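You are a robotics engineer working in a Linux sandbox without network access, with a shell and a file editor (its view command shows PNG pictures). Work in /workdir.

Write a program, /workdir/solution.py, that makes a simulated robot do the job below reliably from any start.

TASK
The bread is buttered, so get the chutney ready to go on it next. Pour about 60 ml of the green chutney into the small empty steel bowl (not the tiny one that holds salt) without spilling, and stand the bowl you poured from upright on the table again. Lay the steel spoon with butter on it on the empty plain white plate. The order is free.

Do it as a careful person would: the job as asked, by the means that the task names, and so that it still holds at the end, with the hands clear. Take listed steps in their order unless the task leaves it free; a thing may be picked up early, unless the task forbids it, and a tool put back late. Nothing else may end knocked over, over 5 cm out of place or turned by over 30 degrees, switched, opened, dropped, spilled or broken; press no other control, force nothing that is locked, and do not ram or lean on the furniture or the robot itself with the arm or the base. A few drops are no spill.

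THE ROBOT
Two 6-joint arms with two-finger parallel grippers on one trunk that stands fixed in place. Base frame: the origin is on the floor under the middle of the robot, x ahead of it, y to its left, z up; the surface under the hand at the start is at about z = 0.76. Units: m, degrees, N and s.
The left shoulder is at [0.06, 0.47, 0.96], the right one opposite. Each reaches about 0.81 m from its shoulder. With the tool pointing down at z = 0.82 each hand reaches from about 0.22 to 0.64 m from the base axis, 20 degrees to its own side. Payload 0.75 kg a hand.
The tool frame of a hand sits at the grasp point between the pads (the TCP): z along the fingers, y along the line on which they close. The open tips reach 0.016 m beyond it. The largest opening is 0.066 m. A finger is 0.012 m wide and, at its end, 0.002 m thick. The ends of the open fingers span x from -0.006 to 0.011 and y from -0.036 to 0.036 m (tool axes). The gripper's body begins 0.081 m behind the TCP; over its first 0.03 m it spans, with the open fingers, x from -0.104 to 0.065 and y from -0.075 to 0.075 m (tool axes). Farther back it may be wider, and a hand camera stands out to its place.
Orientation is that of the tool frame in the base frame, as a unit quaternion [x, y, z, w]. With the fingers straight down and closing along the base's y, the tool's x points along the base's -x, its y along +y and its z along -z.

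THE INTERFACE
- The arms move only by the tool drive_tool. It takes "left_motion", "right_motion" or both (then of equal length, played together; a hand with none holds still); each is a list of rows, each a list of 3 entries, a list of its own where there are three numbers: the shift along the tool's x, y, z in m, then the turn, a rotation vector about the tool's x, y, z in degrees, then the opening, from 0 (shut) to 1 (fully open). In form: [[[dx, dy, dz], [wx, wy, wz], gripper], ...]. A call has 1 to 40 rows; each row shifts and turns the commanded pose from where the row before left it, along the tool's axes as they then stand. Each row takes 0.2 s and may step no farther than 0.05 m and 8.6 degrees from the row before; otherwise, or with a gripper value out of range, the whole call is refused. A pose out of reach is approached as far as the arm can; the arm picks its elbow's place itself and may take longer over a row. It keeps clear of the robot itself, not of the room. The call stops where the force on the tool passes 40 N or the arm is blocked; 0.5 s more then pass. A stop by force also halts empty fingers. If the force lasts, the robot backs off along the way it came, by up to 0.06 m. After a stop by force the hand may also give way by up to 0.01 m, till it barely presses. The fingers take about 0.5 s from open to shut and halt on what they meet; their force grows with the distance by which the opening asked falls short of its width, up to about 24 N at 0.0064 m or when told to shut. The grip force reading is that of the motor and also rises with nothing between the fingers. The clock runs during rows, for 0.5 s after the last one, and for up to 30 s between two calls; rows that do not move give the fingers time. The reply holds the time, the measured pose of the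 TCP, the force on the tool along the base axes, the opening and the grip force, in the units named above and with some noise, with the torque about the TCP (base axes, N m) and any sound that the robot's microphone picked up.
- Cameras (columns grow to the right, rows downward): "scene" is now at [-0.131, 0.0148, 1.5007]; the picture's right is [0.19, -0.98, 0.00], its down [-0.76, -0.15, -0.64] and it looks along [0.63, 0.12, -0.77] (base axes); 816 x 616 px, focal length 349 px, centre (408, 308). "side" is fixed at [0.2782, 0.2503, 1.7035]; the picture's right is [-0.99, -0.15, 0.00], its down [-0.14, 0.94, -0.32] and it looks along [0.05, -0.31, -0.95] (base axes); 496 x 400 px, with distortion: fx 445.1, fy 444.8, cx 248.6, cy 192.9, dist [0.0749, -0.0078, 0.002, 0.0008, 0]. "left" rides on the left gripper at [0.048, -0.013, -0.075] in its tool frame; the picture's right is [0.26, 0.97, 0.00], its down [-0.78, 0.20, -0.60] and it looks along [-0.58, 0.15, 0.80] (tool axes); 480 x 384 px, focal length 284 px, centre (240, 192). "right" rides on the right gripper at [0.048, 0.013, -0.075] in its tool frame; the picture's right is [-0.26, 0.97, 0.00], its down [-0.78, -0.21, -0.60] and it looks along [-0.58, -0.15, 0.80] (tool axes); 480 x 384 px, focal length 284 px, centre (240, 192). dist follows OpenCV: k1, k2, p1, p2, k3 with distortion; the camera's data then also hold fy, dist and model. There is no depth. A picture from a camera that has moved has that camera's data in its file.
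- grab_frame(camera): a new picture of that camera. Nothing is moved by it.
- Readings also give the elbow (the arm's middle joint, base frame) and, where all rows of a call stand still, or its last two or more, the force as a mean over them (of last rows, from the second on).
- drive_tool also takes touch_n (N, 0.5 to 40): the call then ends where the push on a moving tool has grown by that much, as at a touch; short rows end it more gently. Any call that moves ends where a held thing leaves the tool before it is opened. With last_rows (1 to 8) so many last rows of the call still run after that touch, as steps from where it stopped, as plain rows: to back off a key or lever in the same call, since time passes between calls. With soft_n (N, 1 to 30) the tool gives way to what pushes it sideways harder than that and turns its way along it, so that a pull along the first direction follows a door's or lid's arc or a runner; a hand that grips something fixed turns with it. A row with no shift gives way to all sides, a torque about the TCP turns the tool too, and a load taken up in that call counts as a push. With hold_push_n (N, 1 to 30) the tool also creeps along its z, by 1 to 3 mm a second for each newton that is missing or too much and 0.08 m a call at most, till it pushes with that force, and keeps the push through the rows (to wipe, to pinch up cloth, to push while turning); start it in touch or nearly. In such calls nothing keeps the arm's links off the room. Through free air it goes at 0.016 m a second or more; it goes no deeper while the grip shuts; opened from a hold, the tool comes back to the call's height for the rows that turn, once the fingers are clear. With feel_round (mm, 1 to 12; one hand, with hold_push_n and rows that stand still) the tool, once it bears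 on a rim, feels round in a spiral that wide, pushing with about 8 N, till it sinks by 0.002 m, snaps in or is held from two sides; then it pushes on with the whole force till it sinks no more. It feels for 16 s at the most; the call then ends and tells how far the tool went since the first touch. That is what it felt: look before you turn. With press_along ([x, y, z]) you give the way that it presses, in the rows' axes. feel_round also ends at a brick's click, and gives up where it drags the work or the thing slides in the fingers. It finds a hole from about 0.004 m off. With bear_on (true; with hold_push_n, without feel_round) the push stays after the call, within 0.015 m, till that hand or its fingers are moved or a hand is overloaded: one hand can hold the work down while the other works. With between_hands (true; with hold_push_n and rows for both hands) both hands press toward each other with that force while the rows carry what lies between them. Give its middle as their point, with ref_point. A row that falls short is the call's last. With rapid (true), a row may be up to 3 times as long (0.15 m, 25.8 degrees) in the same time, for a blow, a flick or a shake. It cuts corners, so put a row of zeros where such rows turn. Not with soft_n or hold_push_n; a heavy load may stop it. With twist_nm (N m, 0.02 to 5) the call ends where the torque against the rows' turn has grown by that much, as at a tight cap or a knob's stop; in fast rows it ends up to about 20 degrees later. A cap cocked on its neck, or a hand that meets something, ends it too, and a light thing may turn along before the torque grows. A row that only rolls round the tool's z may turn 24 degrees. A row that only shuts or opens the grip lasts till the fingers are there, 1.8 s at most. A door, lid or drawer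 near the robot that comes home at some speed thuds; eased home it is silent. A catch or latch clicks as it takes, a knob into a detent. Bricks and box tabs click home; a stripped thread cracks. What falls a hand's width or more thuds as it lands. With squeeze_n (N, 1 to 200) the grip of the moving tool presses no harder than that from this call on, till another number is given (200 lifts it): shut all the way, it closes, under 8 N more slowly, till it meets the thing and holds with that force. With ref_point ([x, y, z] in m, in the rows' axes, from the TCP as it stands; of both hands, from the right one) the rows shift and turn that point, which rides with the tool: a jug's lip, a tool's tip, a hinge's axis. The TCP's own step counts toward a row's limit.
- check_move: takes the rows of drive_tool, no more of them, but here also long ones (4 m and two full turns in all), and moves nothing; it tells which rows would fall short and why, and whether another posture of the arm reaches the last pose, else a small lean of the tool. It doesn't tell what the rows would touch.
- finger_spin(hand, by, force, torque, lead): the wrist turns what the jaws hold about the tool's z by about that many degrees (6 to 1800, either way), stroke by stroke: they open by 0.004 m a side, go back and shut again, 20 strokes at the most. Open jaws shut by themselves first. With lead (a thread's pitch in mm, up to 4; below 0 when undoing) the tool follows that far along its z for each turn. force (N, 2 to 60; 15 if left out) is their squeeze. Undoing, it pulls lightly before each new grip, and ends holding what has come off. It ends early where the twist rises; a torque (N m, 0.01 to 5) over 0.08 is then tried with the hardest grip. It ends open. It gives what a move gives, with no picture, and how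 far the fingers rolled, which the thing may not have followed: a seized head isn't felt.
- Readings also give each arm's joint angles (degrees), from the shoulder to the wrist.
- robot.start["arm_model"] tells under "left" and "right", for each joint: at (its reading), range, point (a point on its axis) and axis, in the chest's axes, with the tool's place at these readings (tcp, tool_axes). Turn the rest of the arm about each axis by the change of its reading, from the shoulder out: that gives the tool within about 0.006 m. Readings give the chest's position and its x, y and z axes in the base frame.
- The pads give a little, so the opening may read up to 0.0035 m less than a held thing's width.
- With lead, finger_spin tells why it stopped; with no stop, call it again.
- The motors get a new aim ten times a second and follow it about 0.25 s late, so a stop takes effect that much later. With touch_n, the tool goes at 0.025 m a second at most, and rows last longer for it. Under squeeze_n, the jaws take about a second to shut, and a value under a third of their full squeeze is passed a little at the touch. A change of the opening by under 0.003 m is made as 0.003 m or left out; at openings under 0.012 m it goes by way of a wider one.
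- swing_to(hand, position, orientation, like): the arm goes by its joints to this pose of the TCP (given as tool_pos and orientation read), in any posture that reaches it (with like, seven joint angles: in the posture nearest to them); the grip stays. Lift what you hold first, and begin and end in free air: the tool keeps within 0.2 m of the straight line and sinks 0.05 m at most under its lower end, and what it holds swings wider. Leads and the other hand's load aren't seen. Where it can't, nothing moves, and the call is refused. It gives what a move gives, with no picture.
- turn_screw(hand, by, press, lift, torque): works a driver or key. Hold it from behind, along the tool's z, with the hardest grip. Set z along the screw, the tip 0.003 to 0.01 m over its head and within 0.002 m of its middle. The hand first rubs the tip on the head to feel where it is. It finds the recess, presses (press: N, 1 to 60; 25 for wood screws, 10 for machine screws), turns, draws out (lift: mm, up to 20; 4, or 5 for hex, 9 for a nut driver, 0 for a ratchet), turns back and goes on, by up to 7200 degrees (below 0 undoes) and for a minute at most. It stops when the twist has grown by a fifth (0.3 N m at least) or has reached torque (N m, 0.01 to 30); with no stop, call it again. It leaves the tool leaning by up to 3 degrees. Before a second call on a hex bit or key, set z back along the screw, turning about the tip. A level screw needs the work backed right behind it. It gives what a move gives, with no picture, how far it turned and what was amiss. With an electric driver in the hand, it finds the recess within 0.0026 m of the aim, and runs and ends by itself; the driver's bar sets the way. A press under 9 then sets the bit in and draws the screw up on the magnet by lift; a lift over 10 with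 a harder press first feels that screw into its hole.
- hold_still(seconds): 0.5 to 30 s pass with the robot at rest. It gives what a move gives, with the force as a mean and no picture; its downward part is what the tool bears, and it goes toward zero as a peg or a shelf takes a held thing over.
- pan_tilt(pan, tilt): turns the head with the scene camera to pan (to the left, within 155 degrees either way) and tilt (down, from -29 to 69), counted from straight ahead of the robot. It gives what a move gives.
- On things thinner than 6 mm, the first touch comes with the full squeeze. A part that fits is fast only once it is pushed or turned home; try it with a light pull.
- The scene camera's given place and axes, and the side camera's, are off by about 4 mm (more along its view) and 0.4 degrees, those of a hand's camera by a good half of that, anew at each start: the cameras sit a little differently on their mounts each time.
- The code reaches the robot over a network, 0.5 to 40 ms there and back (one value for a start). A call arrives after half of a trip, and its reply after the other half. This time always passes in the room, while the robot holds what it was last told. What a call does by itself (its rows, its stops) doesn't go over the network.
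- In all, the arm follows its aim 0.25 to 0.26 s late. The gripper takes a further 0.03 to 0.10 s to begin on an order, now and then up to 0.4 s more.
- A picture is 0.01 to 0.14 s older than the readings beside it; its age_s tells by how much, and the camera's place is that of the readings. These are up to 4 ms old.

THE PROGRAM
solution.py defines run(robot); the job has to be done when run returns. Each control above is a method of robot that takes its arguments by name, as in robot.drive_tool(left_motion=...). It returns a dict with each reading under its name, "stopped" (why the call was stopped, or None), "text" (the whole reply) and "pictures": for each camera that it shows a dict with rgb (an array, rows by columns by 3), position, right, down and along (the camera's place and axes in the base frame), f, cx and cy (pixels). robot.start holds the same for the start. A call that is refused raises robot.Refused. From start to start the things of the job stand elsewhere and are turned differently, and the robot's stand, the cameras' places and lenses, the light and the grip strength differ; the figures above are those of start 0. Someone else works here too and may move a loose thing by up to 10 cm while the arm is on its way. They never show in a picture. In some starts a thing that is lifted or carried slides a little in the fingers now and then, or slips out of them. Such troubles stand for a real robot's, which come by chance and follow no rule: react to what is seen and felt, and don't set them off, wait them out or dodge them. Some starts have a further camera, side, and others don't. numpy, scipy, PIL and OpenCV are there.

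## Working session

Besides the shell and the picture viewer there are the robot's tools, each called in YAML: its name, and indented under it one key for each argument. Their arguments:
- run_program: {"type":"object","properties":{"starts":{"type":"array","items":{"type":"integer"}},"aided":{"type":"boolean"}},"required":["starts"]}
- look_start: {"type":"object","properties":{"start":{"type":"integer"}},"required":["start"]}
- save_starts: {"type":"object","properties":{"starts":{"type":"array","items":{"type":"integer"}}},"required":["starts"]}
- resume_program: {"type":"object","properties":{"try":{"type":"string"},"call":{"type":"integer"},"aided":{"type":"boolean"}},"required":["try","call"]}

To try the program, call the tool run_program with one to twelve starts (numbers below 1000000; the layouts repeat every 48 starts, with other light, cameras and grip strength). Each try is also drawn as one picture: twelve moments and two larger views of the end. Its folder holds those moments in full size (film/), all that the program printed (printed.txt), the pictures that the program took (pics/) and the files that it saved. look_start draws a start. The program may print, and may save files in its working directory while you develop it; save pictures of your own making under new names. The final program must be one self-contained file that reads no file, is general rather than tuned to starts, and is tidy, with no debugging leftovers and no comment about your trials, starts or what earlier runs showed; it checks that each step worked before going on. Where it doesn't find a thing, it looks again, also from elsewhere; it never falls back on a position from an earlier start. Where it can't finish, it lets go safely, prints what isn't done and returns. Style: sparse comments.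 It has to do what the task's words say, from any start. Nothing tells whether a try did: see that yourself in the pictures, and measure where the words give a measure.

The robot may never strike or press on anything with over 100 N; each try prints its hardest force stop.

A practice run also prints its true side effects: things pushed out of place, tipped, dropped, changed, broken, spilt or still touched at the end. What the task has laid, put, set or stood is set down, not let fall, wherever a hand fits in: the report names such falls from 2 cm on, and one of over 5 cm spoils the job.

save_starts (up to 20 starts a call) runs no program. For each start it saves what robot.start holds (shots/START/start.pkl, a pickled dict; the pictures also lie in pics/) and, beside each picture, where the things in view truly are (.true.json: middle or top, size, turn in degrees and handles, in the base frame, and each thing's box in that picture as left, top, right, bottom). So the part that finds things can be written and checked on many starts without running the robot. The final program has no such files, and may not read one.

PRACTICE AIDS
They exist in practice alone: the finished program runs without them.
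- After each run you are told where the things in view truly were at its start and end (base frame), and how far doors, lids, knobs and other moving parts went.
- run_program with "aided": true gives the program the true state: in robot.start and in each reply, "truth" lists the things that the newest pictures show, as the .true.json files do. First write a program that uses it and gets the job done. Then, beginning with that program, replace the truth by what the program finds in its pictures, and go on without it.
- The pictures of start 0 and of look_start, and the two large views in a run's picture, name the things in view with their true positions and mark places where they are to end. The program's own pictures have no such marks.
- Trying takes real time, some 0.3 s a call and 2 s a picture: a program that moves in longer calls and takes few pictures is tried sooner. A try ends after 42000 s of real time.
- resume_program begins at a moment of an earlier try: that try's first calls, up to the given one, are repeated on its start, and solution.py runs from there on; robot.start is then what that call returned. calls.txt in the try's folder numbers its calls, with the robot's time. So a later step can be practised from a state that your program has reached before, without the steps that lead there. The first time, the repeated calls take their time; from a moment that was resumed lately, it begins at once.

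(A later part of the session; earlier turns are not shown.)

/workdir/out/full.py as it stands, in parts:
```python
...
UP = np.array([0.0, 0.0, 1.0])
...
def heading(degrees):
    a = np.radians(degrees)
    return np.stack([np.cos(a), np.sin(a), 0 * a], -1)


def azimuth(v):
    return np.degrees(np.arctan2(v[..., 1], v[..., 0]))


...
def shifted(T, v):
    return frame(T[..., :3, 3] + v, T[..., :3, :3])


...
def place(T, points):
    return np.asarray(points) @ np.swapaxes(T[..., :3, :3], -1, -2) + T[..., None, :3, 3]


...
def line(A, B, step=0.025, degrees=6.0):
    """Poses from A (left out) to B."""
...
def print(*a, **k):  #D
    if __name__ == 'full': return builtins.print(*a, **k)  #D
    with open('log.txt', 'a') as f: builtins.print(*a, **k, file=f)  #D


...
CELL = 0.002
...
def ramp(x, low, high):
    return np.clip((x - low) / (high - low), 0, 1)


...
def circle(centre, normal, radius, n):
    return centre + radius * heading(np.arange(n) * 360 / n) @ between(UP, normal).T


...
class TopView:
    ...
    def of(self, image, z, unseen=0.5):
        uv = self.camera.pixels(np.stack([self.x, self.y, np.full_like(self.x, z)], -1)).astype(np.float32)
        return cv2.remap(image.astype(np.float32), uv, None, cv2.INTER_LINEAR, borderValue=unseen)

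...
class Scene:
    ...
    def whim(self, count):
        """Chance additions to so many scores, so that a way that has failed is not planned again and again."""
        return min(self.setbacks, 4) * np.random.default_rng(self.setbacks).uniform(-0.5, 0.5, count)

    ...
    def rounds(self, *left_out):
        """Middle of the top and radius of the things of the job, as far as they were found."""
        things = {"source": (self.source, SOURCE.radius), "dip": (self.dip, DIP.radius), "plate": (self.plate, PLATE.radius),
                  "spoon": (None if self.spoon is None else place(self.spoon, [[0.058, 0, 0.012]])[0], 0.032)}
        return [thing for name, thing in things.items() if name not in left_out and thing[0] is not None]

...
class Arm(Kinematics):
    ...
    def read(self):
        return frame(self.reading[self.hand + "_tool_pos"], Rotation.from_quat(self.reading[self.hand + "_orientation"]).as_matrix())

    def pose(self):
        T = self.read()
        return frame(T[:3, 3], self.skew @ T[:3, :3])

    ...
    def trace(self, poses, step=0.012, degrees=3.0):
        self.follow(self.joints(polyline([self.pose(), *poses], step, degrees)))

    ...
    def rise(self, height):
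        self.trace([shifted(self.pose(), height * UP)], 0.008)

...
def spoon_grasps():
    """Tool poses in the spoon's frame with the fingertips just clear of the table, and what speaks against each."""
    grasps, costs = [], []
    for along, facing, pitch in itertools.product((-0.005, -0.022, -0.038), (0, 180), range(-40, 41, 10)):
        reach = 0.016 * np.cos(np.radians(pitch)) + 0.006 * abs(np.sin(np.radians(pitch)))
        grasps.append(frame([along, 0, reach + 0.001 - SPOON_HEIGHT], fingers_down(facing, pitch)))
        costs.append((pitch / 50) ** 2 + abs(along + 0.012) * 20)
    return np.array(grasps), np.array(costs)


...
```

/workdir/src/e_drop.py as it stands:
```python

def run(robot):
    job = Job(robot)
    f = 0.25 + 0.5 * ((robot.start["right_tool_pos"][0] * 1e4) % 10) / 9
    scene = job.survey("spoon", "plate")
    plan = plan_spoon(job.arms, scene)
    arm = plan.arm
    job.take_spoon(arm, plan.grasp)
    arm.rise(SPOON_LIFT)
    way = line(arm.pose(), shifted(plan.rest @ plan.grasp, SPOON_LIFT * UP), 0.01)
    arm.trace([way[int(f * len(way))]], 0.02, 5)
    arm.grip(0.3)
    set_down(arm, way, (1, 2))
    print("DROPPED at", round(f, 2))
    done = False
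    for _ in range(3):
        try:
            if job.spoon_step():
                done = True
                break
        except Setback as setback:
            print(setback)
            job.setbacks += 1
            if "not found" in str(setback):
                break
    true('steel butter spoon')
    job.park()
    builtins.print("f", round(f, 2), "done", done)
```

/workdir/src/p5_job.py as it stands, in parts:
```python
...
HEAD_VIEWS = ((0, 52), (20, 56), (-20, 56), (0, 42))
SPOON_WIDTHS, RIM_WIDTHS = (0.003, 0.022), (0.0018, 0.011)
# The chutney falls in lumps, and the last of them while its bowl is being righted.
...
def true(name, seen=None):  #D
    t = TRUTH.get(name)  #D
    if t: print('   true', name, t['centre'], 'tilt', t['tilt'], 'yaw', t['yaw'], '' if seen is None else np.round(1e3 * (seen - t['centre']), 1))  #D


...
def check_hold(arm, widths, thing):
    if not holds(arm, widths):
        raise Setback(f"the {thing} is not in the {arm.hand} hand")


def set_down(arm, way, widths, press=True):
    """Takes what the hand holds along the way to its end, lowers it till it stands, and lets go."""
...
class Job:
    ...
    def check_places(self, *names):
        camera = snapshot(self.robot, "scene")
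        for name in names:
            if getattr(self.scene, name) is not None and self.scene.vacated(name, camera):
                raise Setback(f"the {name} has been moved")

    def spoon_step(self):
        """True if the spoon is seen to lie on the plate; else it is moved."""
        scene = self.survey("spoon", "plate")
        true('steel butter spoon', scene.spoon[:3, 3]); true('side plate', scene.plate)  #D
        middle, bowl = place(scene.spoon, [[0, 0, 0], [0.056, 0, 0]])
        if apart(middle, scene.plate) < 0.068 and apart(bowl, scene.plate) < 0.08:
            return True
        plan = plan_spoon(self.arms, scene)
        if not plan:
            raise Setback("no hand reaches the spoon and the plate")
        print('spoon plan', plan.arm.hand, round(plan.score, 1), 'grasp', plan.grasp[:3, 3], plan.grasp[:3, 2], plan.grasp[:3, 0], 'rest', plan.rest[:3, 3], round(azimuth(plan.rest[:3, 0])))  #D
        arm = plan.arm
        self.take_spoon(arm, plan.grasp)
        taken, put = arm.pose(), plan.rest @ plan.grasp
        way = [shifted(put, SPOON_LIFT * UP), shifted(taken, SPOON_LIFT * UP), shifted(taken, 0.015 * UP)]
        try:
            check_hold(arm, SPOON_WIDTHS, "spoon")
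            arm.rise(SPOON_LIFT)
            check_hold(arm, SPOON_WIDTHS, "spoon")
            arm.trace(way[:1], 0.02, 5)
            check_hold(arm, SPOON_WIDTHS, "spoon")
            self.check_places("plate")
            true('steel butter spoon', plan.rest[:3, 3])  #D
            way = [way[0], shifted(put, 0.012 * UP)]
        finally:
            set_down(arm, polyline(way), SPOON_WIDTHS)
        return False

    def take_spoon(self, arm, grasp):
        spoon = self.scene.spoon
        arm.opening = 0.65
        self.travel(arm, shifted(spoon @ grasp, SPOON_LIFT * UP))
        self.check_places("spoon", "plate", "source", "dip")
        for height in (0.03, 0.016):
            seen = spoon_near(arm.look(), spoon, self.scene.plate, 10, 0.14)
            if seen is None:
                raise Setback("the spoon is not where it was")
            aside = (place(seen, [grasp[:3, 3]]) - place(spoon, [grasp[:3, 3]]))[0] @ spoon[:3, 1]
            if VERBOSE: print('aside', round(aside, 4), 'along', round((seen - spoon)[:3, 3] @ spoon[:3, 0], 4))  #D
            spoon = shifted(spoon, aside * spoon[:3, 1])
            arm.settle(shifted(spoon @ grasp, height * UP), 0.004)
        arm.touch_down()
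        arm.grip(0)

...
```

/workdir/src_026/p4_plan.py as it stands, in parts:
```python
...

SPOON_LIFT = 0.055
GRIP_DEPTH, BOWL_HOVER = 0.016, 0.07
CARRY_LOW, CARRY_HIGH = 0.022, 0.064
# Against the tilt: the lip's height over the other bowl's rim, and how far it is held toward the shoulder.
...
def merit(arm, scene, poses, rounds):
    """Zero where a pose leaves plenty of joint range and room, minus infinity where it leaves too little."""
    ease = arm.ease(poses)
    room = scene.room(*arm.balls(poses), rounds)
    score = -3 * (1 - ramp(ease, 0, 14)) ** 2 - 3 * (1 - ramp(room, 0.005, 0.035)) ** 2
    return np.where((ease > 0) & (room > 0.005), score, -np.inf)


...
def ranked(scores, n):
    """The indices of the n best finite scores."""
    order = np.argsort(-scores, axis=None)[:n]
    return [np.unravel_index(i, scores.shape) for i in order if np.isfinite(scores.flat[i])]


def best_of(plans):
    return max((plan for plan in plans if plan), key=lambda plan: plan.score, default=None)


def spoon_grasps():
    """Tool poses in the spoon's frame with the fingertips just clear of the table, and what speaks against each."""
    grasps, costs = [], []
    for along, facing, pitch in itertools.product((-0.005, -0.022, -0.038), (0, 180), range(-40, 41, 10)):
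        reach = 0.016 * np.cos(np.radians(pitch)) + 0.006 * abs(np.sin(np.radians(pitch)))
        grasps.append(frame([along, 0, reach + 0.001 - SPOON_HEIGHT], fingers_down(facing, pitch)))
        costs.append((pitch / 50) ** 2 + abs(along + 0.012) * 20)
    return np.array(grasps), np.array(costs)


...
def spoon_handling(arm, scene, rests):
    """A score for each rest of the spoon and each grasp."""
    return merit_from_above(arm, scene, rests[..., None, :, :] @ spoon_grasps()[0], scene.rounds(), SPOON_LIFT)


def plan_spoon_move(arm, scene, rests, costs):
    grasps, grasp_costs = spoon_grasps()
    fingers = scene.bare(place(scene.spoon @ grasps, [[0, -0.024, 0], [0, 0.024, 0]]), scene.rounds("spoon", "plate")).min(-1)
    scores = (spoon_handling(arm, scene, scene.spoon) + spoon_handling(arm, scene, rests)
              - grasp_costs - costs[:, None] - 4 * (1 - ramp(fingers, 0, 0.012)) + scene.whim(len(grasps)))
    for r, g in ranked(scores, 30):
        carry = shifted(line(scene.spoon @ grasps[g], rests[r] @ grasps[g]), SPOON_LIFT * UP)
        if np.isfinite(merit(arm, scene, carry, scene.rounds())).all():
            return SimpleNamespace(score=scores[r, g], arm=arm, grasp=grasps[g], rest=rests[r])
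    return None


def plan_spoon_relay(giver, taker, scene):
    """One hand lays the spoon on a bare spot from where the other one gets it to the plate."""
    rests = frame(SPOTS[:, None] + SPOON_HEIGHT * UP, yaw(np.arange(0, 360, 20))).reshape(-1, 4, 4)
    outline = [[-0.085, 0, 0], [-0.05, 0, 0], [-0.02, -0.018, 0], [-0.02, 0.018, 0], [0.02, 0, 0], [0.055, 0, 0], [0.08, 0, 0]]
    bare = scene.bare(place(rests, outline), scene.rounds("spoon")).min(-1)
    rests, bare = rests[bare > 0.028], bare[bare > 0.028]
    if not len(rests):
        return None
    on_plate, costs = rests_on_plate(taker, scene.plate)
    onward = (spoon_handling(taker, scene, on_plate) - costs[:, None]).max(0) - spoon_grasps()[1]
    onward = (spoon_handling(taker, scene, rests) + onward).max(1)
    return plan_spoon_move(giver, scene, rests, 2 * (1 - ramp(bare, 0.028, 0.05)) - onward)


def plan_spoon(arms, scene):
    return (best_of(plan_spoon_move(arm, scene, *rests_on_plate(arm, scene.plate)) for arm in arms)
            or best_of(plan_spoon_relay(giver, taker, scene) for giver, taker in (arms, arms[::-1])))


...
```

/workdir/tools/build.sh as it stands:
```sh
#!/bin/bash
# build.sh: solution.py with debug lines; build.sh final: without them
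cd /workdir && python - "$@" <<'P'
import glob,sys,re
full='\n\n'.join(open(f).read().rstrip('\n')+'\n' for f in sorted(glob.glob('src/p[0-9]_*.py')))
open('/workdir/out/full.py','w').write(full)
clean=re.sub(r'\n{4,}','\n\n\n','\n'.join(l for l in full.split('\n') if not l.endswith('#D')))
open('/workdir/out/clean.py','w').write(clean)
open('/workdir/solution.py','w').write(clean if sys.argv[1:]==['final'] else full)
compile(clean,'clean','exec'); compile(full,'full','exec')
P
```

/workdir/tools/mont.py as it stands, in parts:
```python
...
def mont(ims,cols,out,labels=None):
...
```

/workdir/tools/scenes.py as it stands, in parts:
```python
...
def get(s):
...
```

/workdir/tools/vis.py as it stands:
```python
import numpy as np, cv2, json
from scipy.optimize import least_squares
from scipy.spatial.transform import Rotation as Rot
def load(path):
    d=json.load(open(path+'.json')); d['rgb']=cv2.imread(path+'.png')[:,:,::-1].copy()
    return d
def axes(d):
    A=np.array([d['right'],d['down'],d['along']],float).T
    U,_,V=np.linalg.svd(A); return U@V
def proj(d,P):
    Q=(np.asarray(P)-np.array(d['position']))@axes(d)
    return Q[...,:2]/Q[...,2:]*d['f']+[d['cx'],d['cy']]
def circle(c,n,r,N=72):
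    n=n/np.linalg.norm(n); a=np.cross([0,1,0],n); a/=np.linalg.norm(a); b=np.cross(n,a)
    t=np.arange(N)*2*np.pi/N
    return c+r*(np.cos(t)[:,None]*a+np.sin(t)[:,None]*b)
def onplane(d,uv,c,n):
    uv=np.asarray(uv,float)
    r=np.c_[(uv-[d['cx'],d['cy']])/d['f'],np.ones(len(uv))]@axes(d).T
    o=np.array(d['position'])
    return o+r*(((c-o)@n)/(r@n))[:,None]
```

```bash
cd /workdir; cp -r src src_030; python - <<'P'
p='src/p4_plan.py'; s=open(p).read()
s=s.replace("itertools.product((-0.005, -0.022, -0.038), (0, 180)","itertools.product((-0.005, -0.022, -0.038, -0.064), (0, 180)")
s=s.replace('''SPOON_LIFT = 0.055
''','''SPOON_LIFT = 0.055
SPOON_POINTS = [[-0.085, 0, 0], [-0.05, 0, 0], [-0.02, -0.018, 0], [-0.02, 0.018, 0], [0.02, 0, 0], [0.055, 0, 0], [0.08, 0, 0]]
''')
old=s[s.index("def plan_spoon_move("):s.index("def plan_spoon_relay(")]
new='''def spoon_carry(arm, scene, grasp, rest):
    """Poses of the lifted spoon on a way that is bent to lead over bare table, with a score."""
    straight = shifted(line(scene.spoon, rest, 0.016, 5), SPOON_LIFT * UP)
    bulge, skew = np.reshape(np.meshgrid(np.arange(-0.12, 0.13, 0.02), (0.6, 1, 1.6)), (2, -1, 1))
    bends = bulge * np.sin(np.pi * np.linspace(0, 1, len(straight) + 1)[1:] ** skew).clip(0) ** 0.7
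    paths = shifted(straight, bends[..., None] * heading(azimuth((rest - scene.spoon)[:3, 3]) + 90))
    bare = scene.bare(place(paths, SPOON_POINTS), scene.rounds("spoon", "plate"))
    scores = merit(arm, scene, paths @ grasp, scene.rounds()).min(1) / 2 - 16 * (1 - ramp(bare, -0.02, 0.025)).mean((1, 2)) - 4 * abs(bulge[:, 0])
    return paths[scores.argmax()], scores.max()


def plan_spoon_move(arm, scene, rests, costs):
    grasps, grasp_costs = spoon_grasps()
    fingers = scene.bare(place(scene.spoon @ grasps, [[0, -0.024, 0], [0, 0.024, 0]]), scene.rounds("spoon", "plate")).min(-1)
    scores = (spoon_handling(arm, scene, scene.spoon) + spoon_handling(arm, scene, rests)
              - grasp_costs - costs[:, None] - 8 * (1 - ramp(fingers, 0, 0.012)) + scene.whim(len(grasps)))
    plans = []
    for r, g in ranked(scores, 400):
        if len(plans) < 25 and not any(plan.number == r for plan in plans):
            path, carrying = spoon_carry(arm, scene, grasps[g], rests[r])
            if np.isfinite(carrying):
                plans.append(SimpleNamespace(score=scores[r, g] + carrying, arm=arm, grasp=grasps[g], number=r, path=path))
    return best_of(plans)


'''
s=s.replace(old,new)
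s=s.replace('''    outline = [[-0.085, 0, 0], [-0.05, 0, 0], [-0.02, -0.018, 0], [-0.02, 0.018, 0], [0.02, 0, 0], [0.055, 0, 0], [0.08, 0, 0]]
    bare = scene.bare(place(rests, outline)''','''    bare = scene.bare(place(rests, SPOON_POINTS)''')
open(p,'w').write(s)

p='src/p5_job.py'; s=open(p).read()
s=s.replace("SPOON_WIDTHS, RIM_WIDTHS = (0.003, 0.022)","SPOON_WIDTHS, RIM_WIDTHS = (0.0048, 0.022)")
old=s[s.index("        print('spoon plan'"):s.index("    def take_spoon(")]
new='''        print('spoon plan', plan.arm.hand, round(plan.score, 1), 'grasp', plan.grasp[:3, 3], plan.grasp[:3, 2], 'rest', plan.path[-1, :3, 3], round(azimuth(plan.path[-1, :3, 0])))  #D
        arm, trail = plan.arm, plan.path @ plan.grasp
        self.take_spoon(arm, plan.grasp)
        way = [*trail[::-1], shifted(arm.pose(), SPOON_LIFT * UP)]
        try:
            check_hold(arm, SPOON_WIDTHS, "spoon")
            arm.rise(SPOON_LIFT)
            check_hold(arm, SPOON_WIDTHS, "spoon")
            arm.trace(trail, 0.025, 6)
            check_hold(arm, SPOON_WIDTHS, "spoon")
            self.check_places("plate")
            true('steel butter spoon', plan.path[-1, :3, 3])  #D
            way = trail[-1:]
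        finally:
            set_down(arm, [*way, shifted(way[-1], (0.012 - SPOON_LIFT) * UP)], SPOON_WIDTHS)
        return False

'''
s=s.replace(old,new)
open(p,'w').write(s)
P
bash tools/build.sh; cat tools/scenes.py; cat > tools/t_carry.py <<'E'
from scenes import *
from mont import mont
ims=[]
for s in map(int,sys.argv[1:]):
    arms,S=get(s)
    if S.plate is None: continue
    t=time.time(); p=plan_spoon(arms,S)
    print(s,p.arm.hand,round(p.score,2),p.grasp[0,3],round(np.degrees(np.arcsin(p.grasp[0,2]))),round(azimuth(p.path[-1,:3,0])),len(p.path),round(time.time()-t,1))
    im=np.clip(np.stack([S.top.of(S.top.camera.rgb[...,k],.78) for k in (2,1,0)],-1),0,255).astype('u1').copy()
    for T in p.path[::2]:
        a,b=((place(T,[[-.09,0,0],[.07,0,0]])[:,:2]-S.top.low)/CELL).astype(int)[:,::-1]
        cv2.line(im,tuple(map(int,a)),tuple(map(int,b)),(0,255,255),1); cv2.circle(im,tuple(map(int,b)),4,(255,255,0),1)
    ims.append(im[20:260,160:560][::-1,::-1].copy())
mont(ims,4,'/workdir/out/a.png')
E
cd tools; python t_carry.py 0 1 2 3 4 5 6 7 8 9 10 11
```

```text
import sys,json,time,glob,pickle,os,copy; sys.path[:0]=['/workdir/tools','/workdir/out']
from full import *; import full; full.VERBOSE=False
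from vis import load
np.set_printoptions(precision=3,suppress=True,linewidth=200)
class Fake: pass
def things(s):
    d=json.load(open(f'/workdir/shots/{s}/pics/000_scene.true.json')); d=d.get('things',d)
    return {t['name']:t for t in d}
def raw(s):
    f=f'/workdir/out/scene{s}.pkl'
    if not os.path.exists(f):
        S=Scene(Camera(load(f'/workdir/runs/010_start{s}/pics/005_scene' if s<12 else sorted(glob.glob(f'/workdir/runs/019_start{s}/pics/*scene.png'))[-1][:-4] if s in (14,16,30) else f'/workdir/shots/{s}/pics/000_scene')))
        S.top.camera=None
        pickle.dump(S,open(f,'wb'))
    return pickle.load(open(f,'rb'))
def table(s): return tuple(things(s)['plank table']['top'][:2])
def get(s):
    rb=Fake(); rb.start=pickle.load(open(f'/workdir/shots/{s}/start.pkl','rb'))
    S=raw(s)
    if s>=12:
        same=[k for k in [*range(12),14,16,30] if table(k)==table(s)]
        if same: S.layers=raw(same[0]).layers
        else: print('(own layers)',end=' ')
    return [Arm(rb,h) for h in HANDS],STraceback (most recent call last):
  File "/workdir/tools/t_carry.py", line 7, in <module>
    t=time.time(); p=plan_spoon(arms,S)
                     ~~~~~~~~~~^^^^^^^^
  File "/workdir/out/full.py", line 785, in plan_spoon
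    return (best_of(plan_spoon_move(arm, scene, *rests_on_plate(arm, scene.plate)) for arm in arms)
            ~~~~~~~^^^^^^^^^^^^^^^^^^^^^^^^^^^^^^^^^^^^^^^^^^^^^^^^^^^^^^^^^^^^^^^^^^^^^^^^^^^^^^^^
  File "/workdir/out/full.py", line 718, in best_of
    return max((plan for plan in plans if plan), key=lambda plan: plan.score, default=None)
  File "/workdir/out/full.py", line 718, in <genexpr>
    return max((plan for plan in plans if plan), key=lambda plan: plan.score, default=None)
                                 ^^^^^
  File "/workdir/out/full.py", line 785, in <genexpr>
    return (best_of(plan_spoon_move(arm, scene, *rests_on_plate(arm, scene.plate)) for arm in arms)
                    ~~~~~~~~~~~~~~~^^^^^^^^^^^^^^^^^^^^^^^^^^^^^^^^^^^^^^^^^^^^^^^
  File "/workdir/out/full.py", line 761, in plan_spoon_move
    - grasp_costs - costs[:, None] - 8 * (1 - ramp(fingers, 0, 0.012)) + scene.whim(len(grasps)))
                                                                         ~~~~~~~~~~^^^^^^^^^^^^^
  File "/workdir/out/full.py", line 413, in whim
    return min(self.setbacks, 4) * np.random.default_rng(self.setbacks).uniform(-0.5, 0.5, count)
               ^^^^^^^^^^^^^
AttributeError: 'Scene' object has no attribute 'setbacks'
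```

View /workdir/out/a.png

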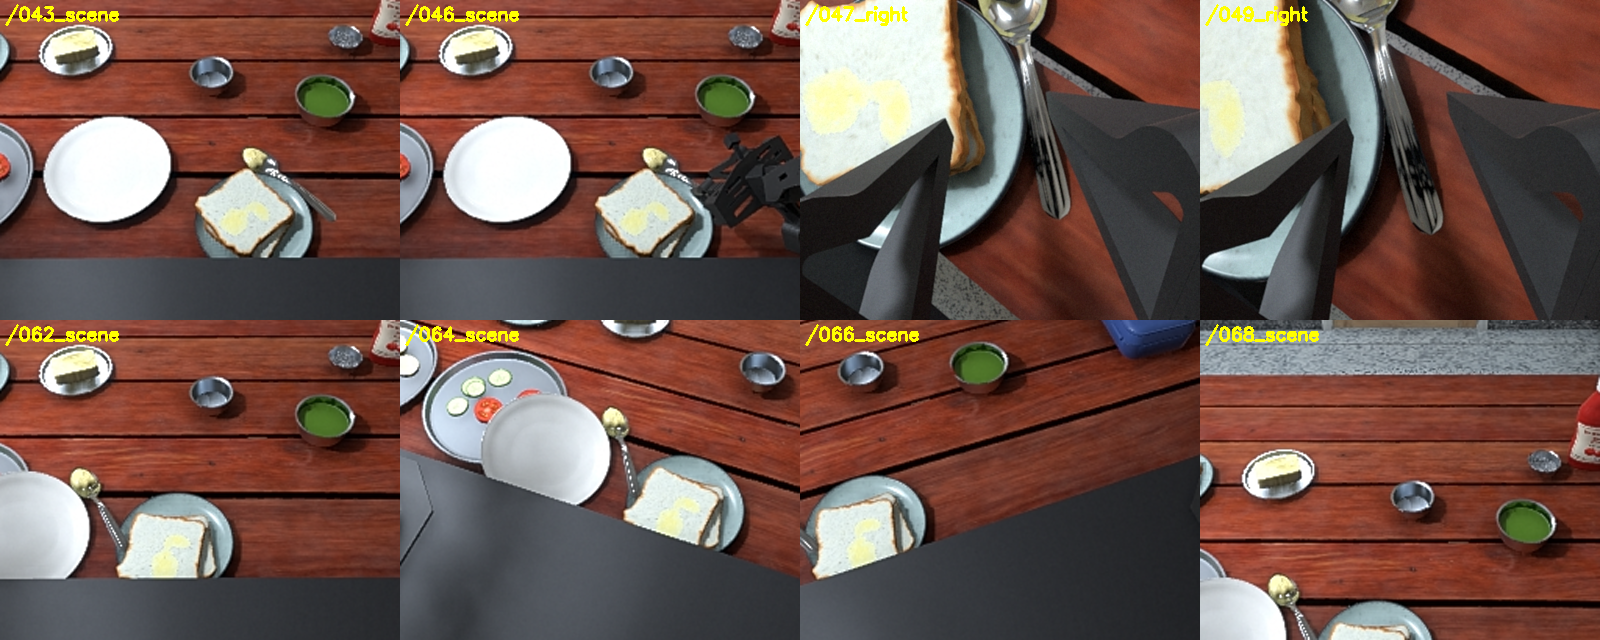

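```bash
cd /workdir/tools; sed -i 's/    S=raw(s)$/    S=raw(s); S.setbacks=0/' scenes.py; sed -i "s|    im=np.clip(np.stack(\[S.top.of(S.top.camera.rgb|    S.top.camera=Camera(load(f'/workdir/runs/010_start{s}/pics/005_scene' if s<12 else f'/workdir/shots/{s}/pics/000_scene'))\n&|" t_carry.py; python t_carry.py 0 1 2 3 4 5 6 7 8 9 10 11
```

```text
0 right -2.38 -0.064 30 70 25 0.5
1 right -5.65 -0.064 30 70 23 0.4
2 right -5.6 -0.064 30 70 23 0.4
3 right -5.47 -0.064 40 70 24 0.3
4 left -4.83 -0.005 -30 60 25 0.5
5 right -5.31 -0.064 40 70 24 0.3
6 right -2.53 -0.064 30 70 25 0.4
7 right -2.06 -0.064 30 70 25 0.4
8 right -4.49 -0.064 30 70 23 0.4
9 right -3.11 -0.038 30 70 24 0.5
10 right -2.31 -0.064 30 70 25 0.5
11 right -4.74 -0.064 30 70 24 0.4
```

View /workdir/out/a.png

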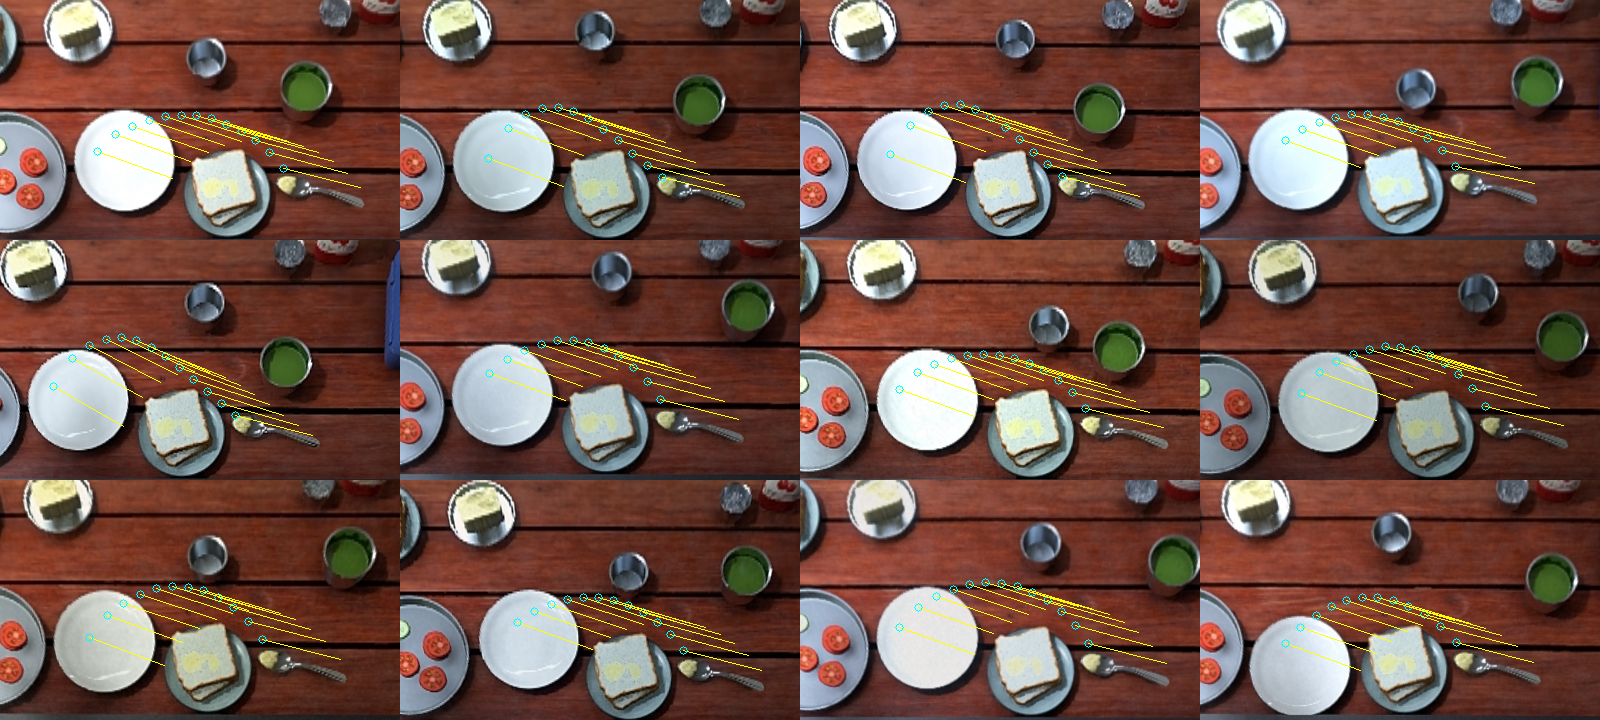

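```bash
cd /workdir; python - <<'P'
p='src/p4_plan.py'; s=open(p).read()
s=s.replace('''    for along, facing, pitch in itertools.product((-0.005, -0.022, -0.038, -0.064), (0, 180), range(-40, 41, 10)):''','''    places = ((-0.005, 0.15), (-0.022, 0.2), (-0.038, 0.5), (-0.064, 4))
    for (along, cost), facing, pitch in itertools.product(places, (0, 180), range(-40, 41, 10)):''')
s=s.replace("costs.append((pitch / 50) ** 2 + abs(along + 0.012) * 20)","costs.append(cost + (pitch / 50) ** 2)")
open(p,'w').write(s)
p='src/e_drop.py'; s=open(p).read()
s=s.replace('''    way = line(arm.pose(), shifted(plan.rest @ plan.grasp, SPOON_LIFT * UP), 0.01)
    arm.trace([way[int(f * len(way))]], 0.02, 5)
''','''    way = plan.path @ plan.grasp
    arm.trace(way[:int(f * len(way)) + 1], 0.025, 6)
''').replace("f = 0.25 + 0.5 *","f = 0.15 + 0.7 *")
open(p,'w').write(s)
P
bash tools/build.sh; cd tools; python t_carry.py $(seq 0 35) 2>&1 | tr '\n' ';'; cd ..; (cat out/full.py; cat src/e_drop.py) > solution.py
```

```text
0 right -3.31 -0.038 30 70 23 0.5;1 right -5.97 -0.038 40 70 23 0.4;2 right -5.92 -0.038 40 70 23 0.4;3 right -6.29 -0.038 40 70 23 0.4;4 left -4.84 -0.005 -30 60 25 0.5;5 right -5.85 -0.038 40 70 23 0.4;6 right -3.41 -0.038 30 60 23 0.5;7 right -2.72 -0.038 30 70 24 0.5;8 right -5.22 -0.038 40 70 23 0.4;9 right -3.09 -0.038 30 70 24 0.5;10 right -3.22 -0.038 30 70 24 0.5;11 right -5.34 -0.038 40 70 24 0.4;12 right -7.42 -0.038 40 60 23 0.4;13 right -3.23 -0.038 30 70 23 0.5;14 right -5.56 -0.038 40 70 23 0.4;15 right -5.83 -0.038 40 70 23 0.4;16 right -3.84 -0.038 40 70 24 0.4;17 right -7.63 -0.038 40 70 24 0.3;18 left -4.15 -0.005 -30 60 25 0.5;19 right -2.42 -0.038 30 70 25 0.5;20 right -5.9 -0.038 40 70 23 0.4;21 right -6.06 -0.038 40 70 23 0.4;22 right -2.19 -0.005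 0 -60 28 2.8;24 right -5.74 -0.038 40 70 23 0.4;25 left -4.33 -0.005 -30 70 25 0.5;26 right -6.84 -0.038 40 70 23 0.4;27 right -6.24 -0.038 40 70 24 0.4;28 right -7.52 -0.038 40 60 24 0.3;29 right -2.19 -0.005 0 -60 28 2.3;30 right -2.13 -0.005 0 -60 28 2.5;31 left -4.82 -0.005 -30 70 24 0.5;32 right -5.47 -0.038 40 70 23 0.4;33 right -6.93 -0.038 40 60 23 0.3;34 right -5.56 -0.038 40 70 23 0.4;35 right -5.62 -0.038 40 60 23 0.4;
```

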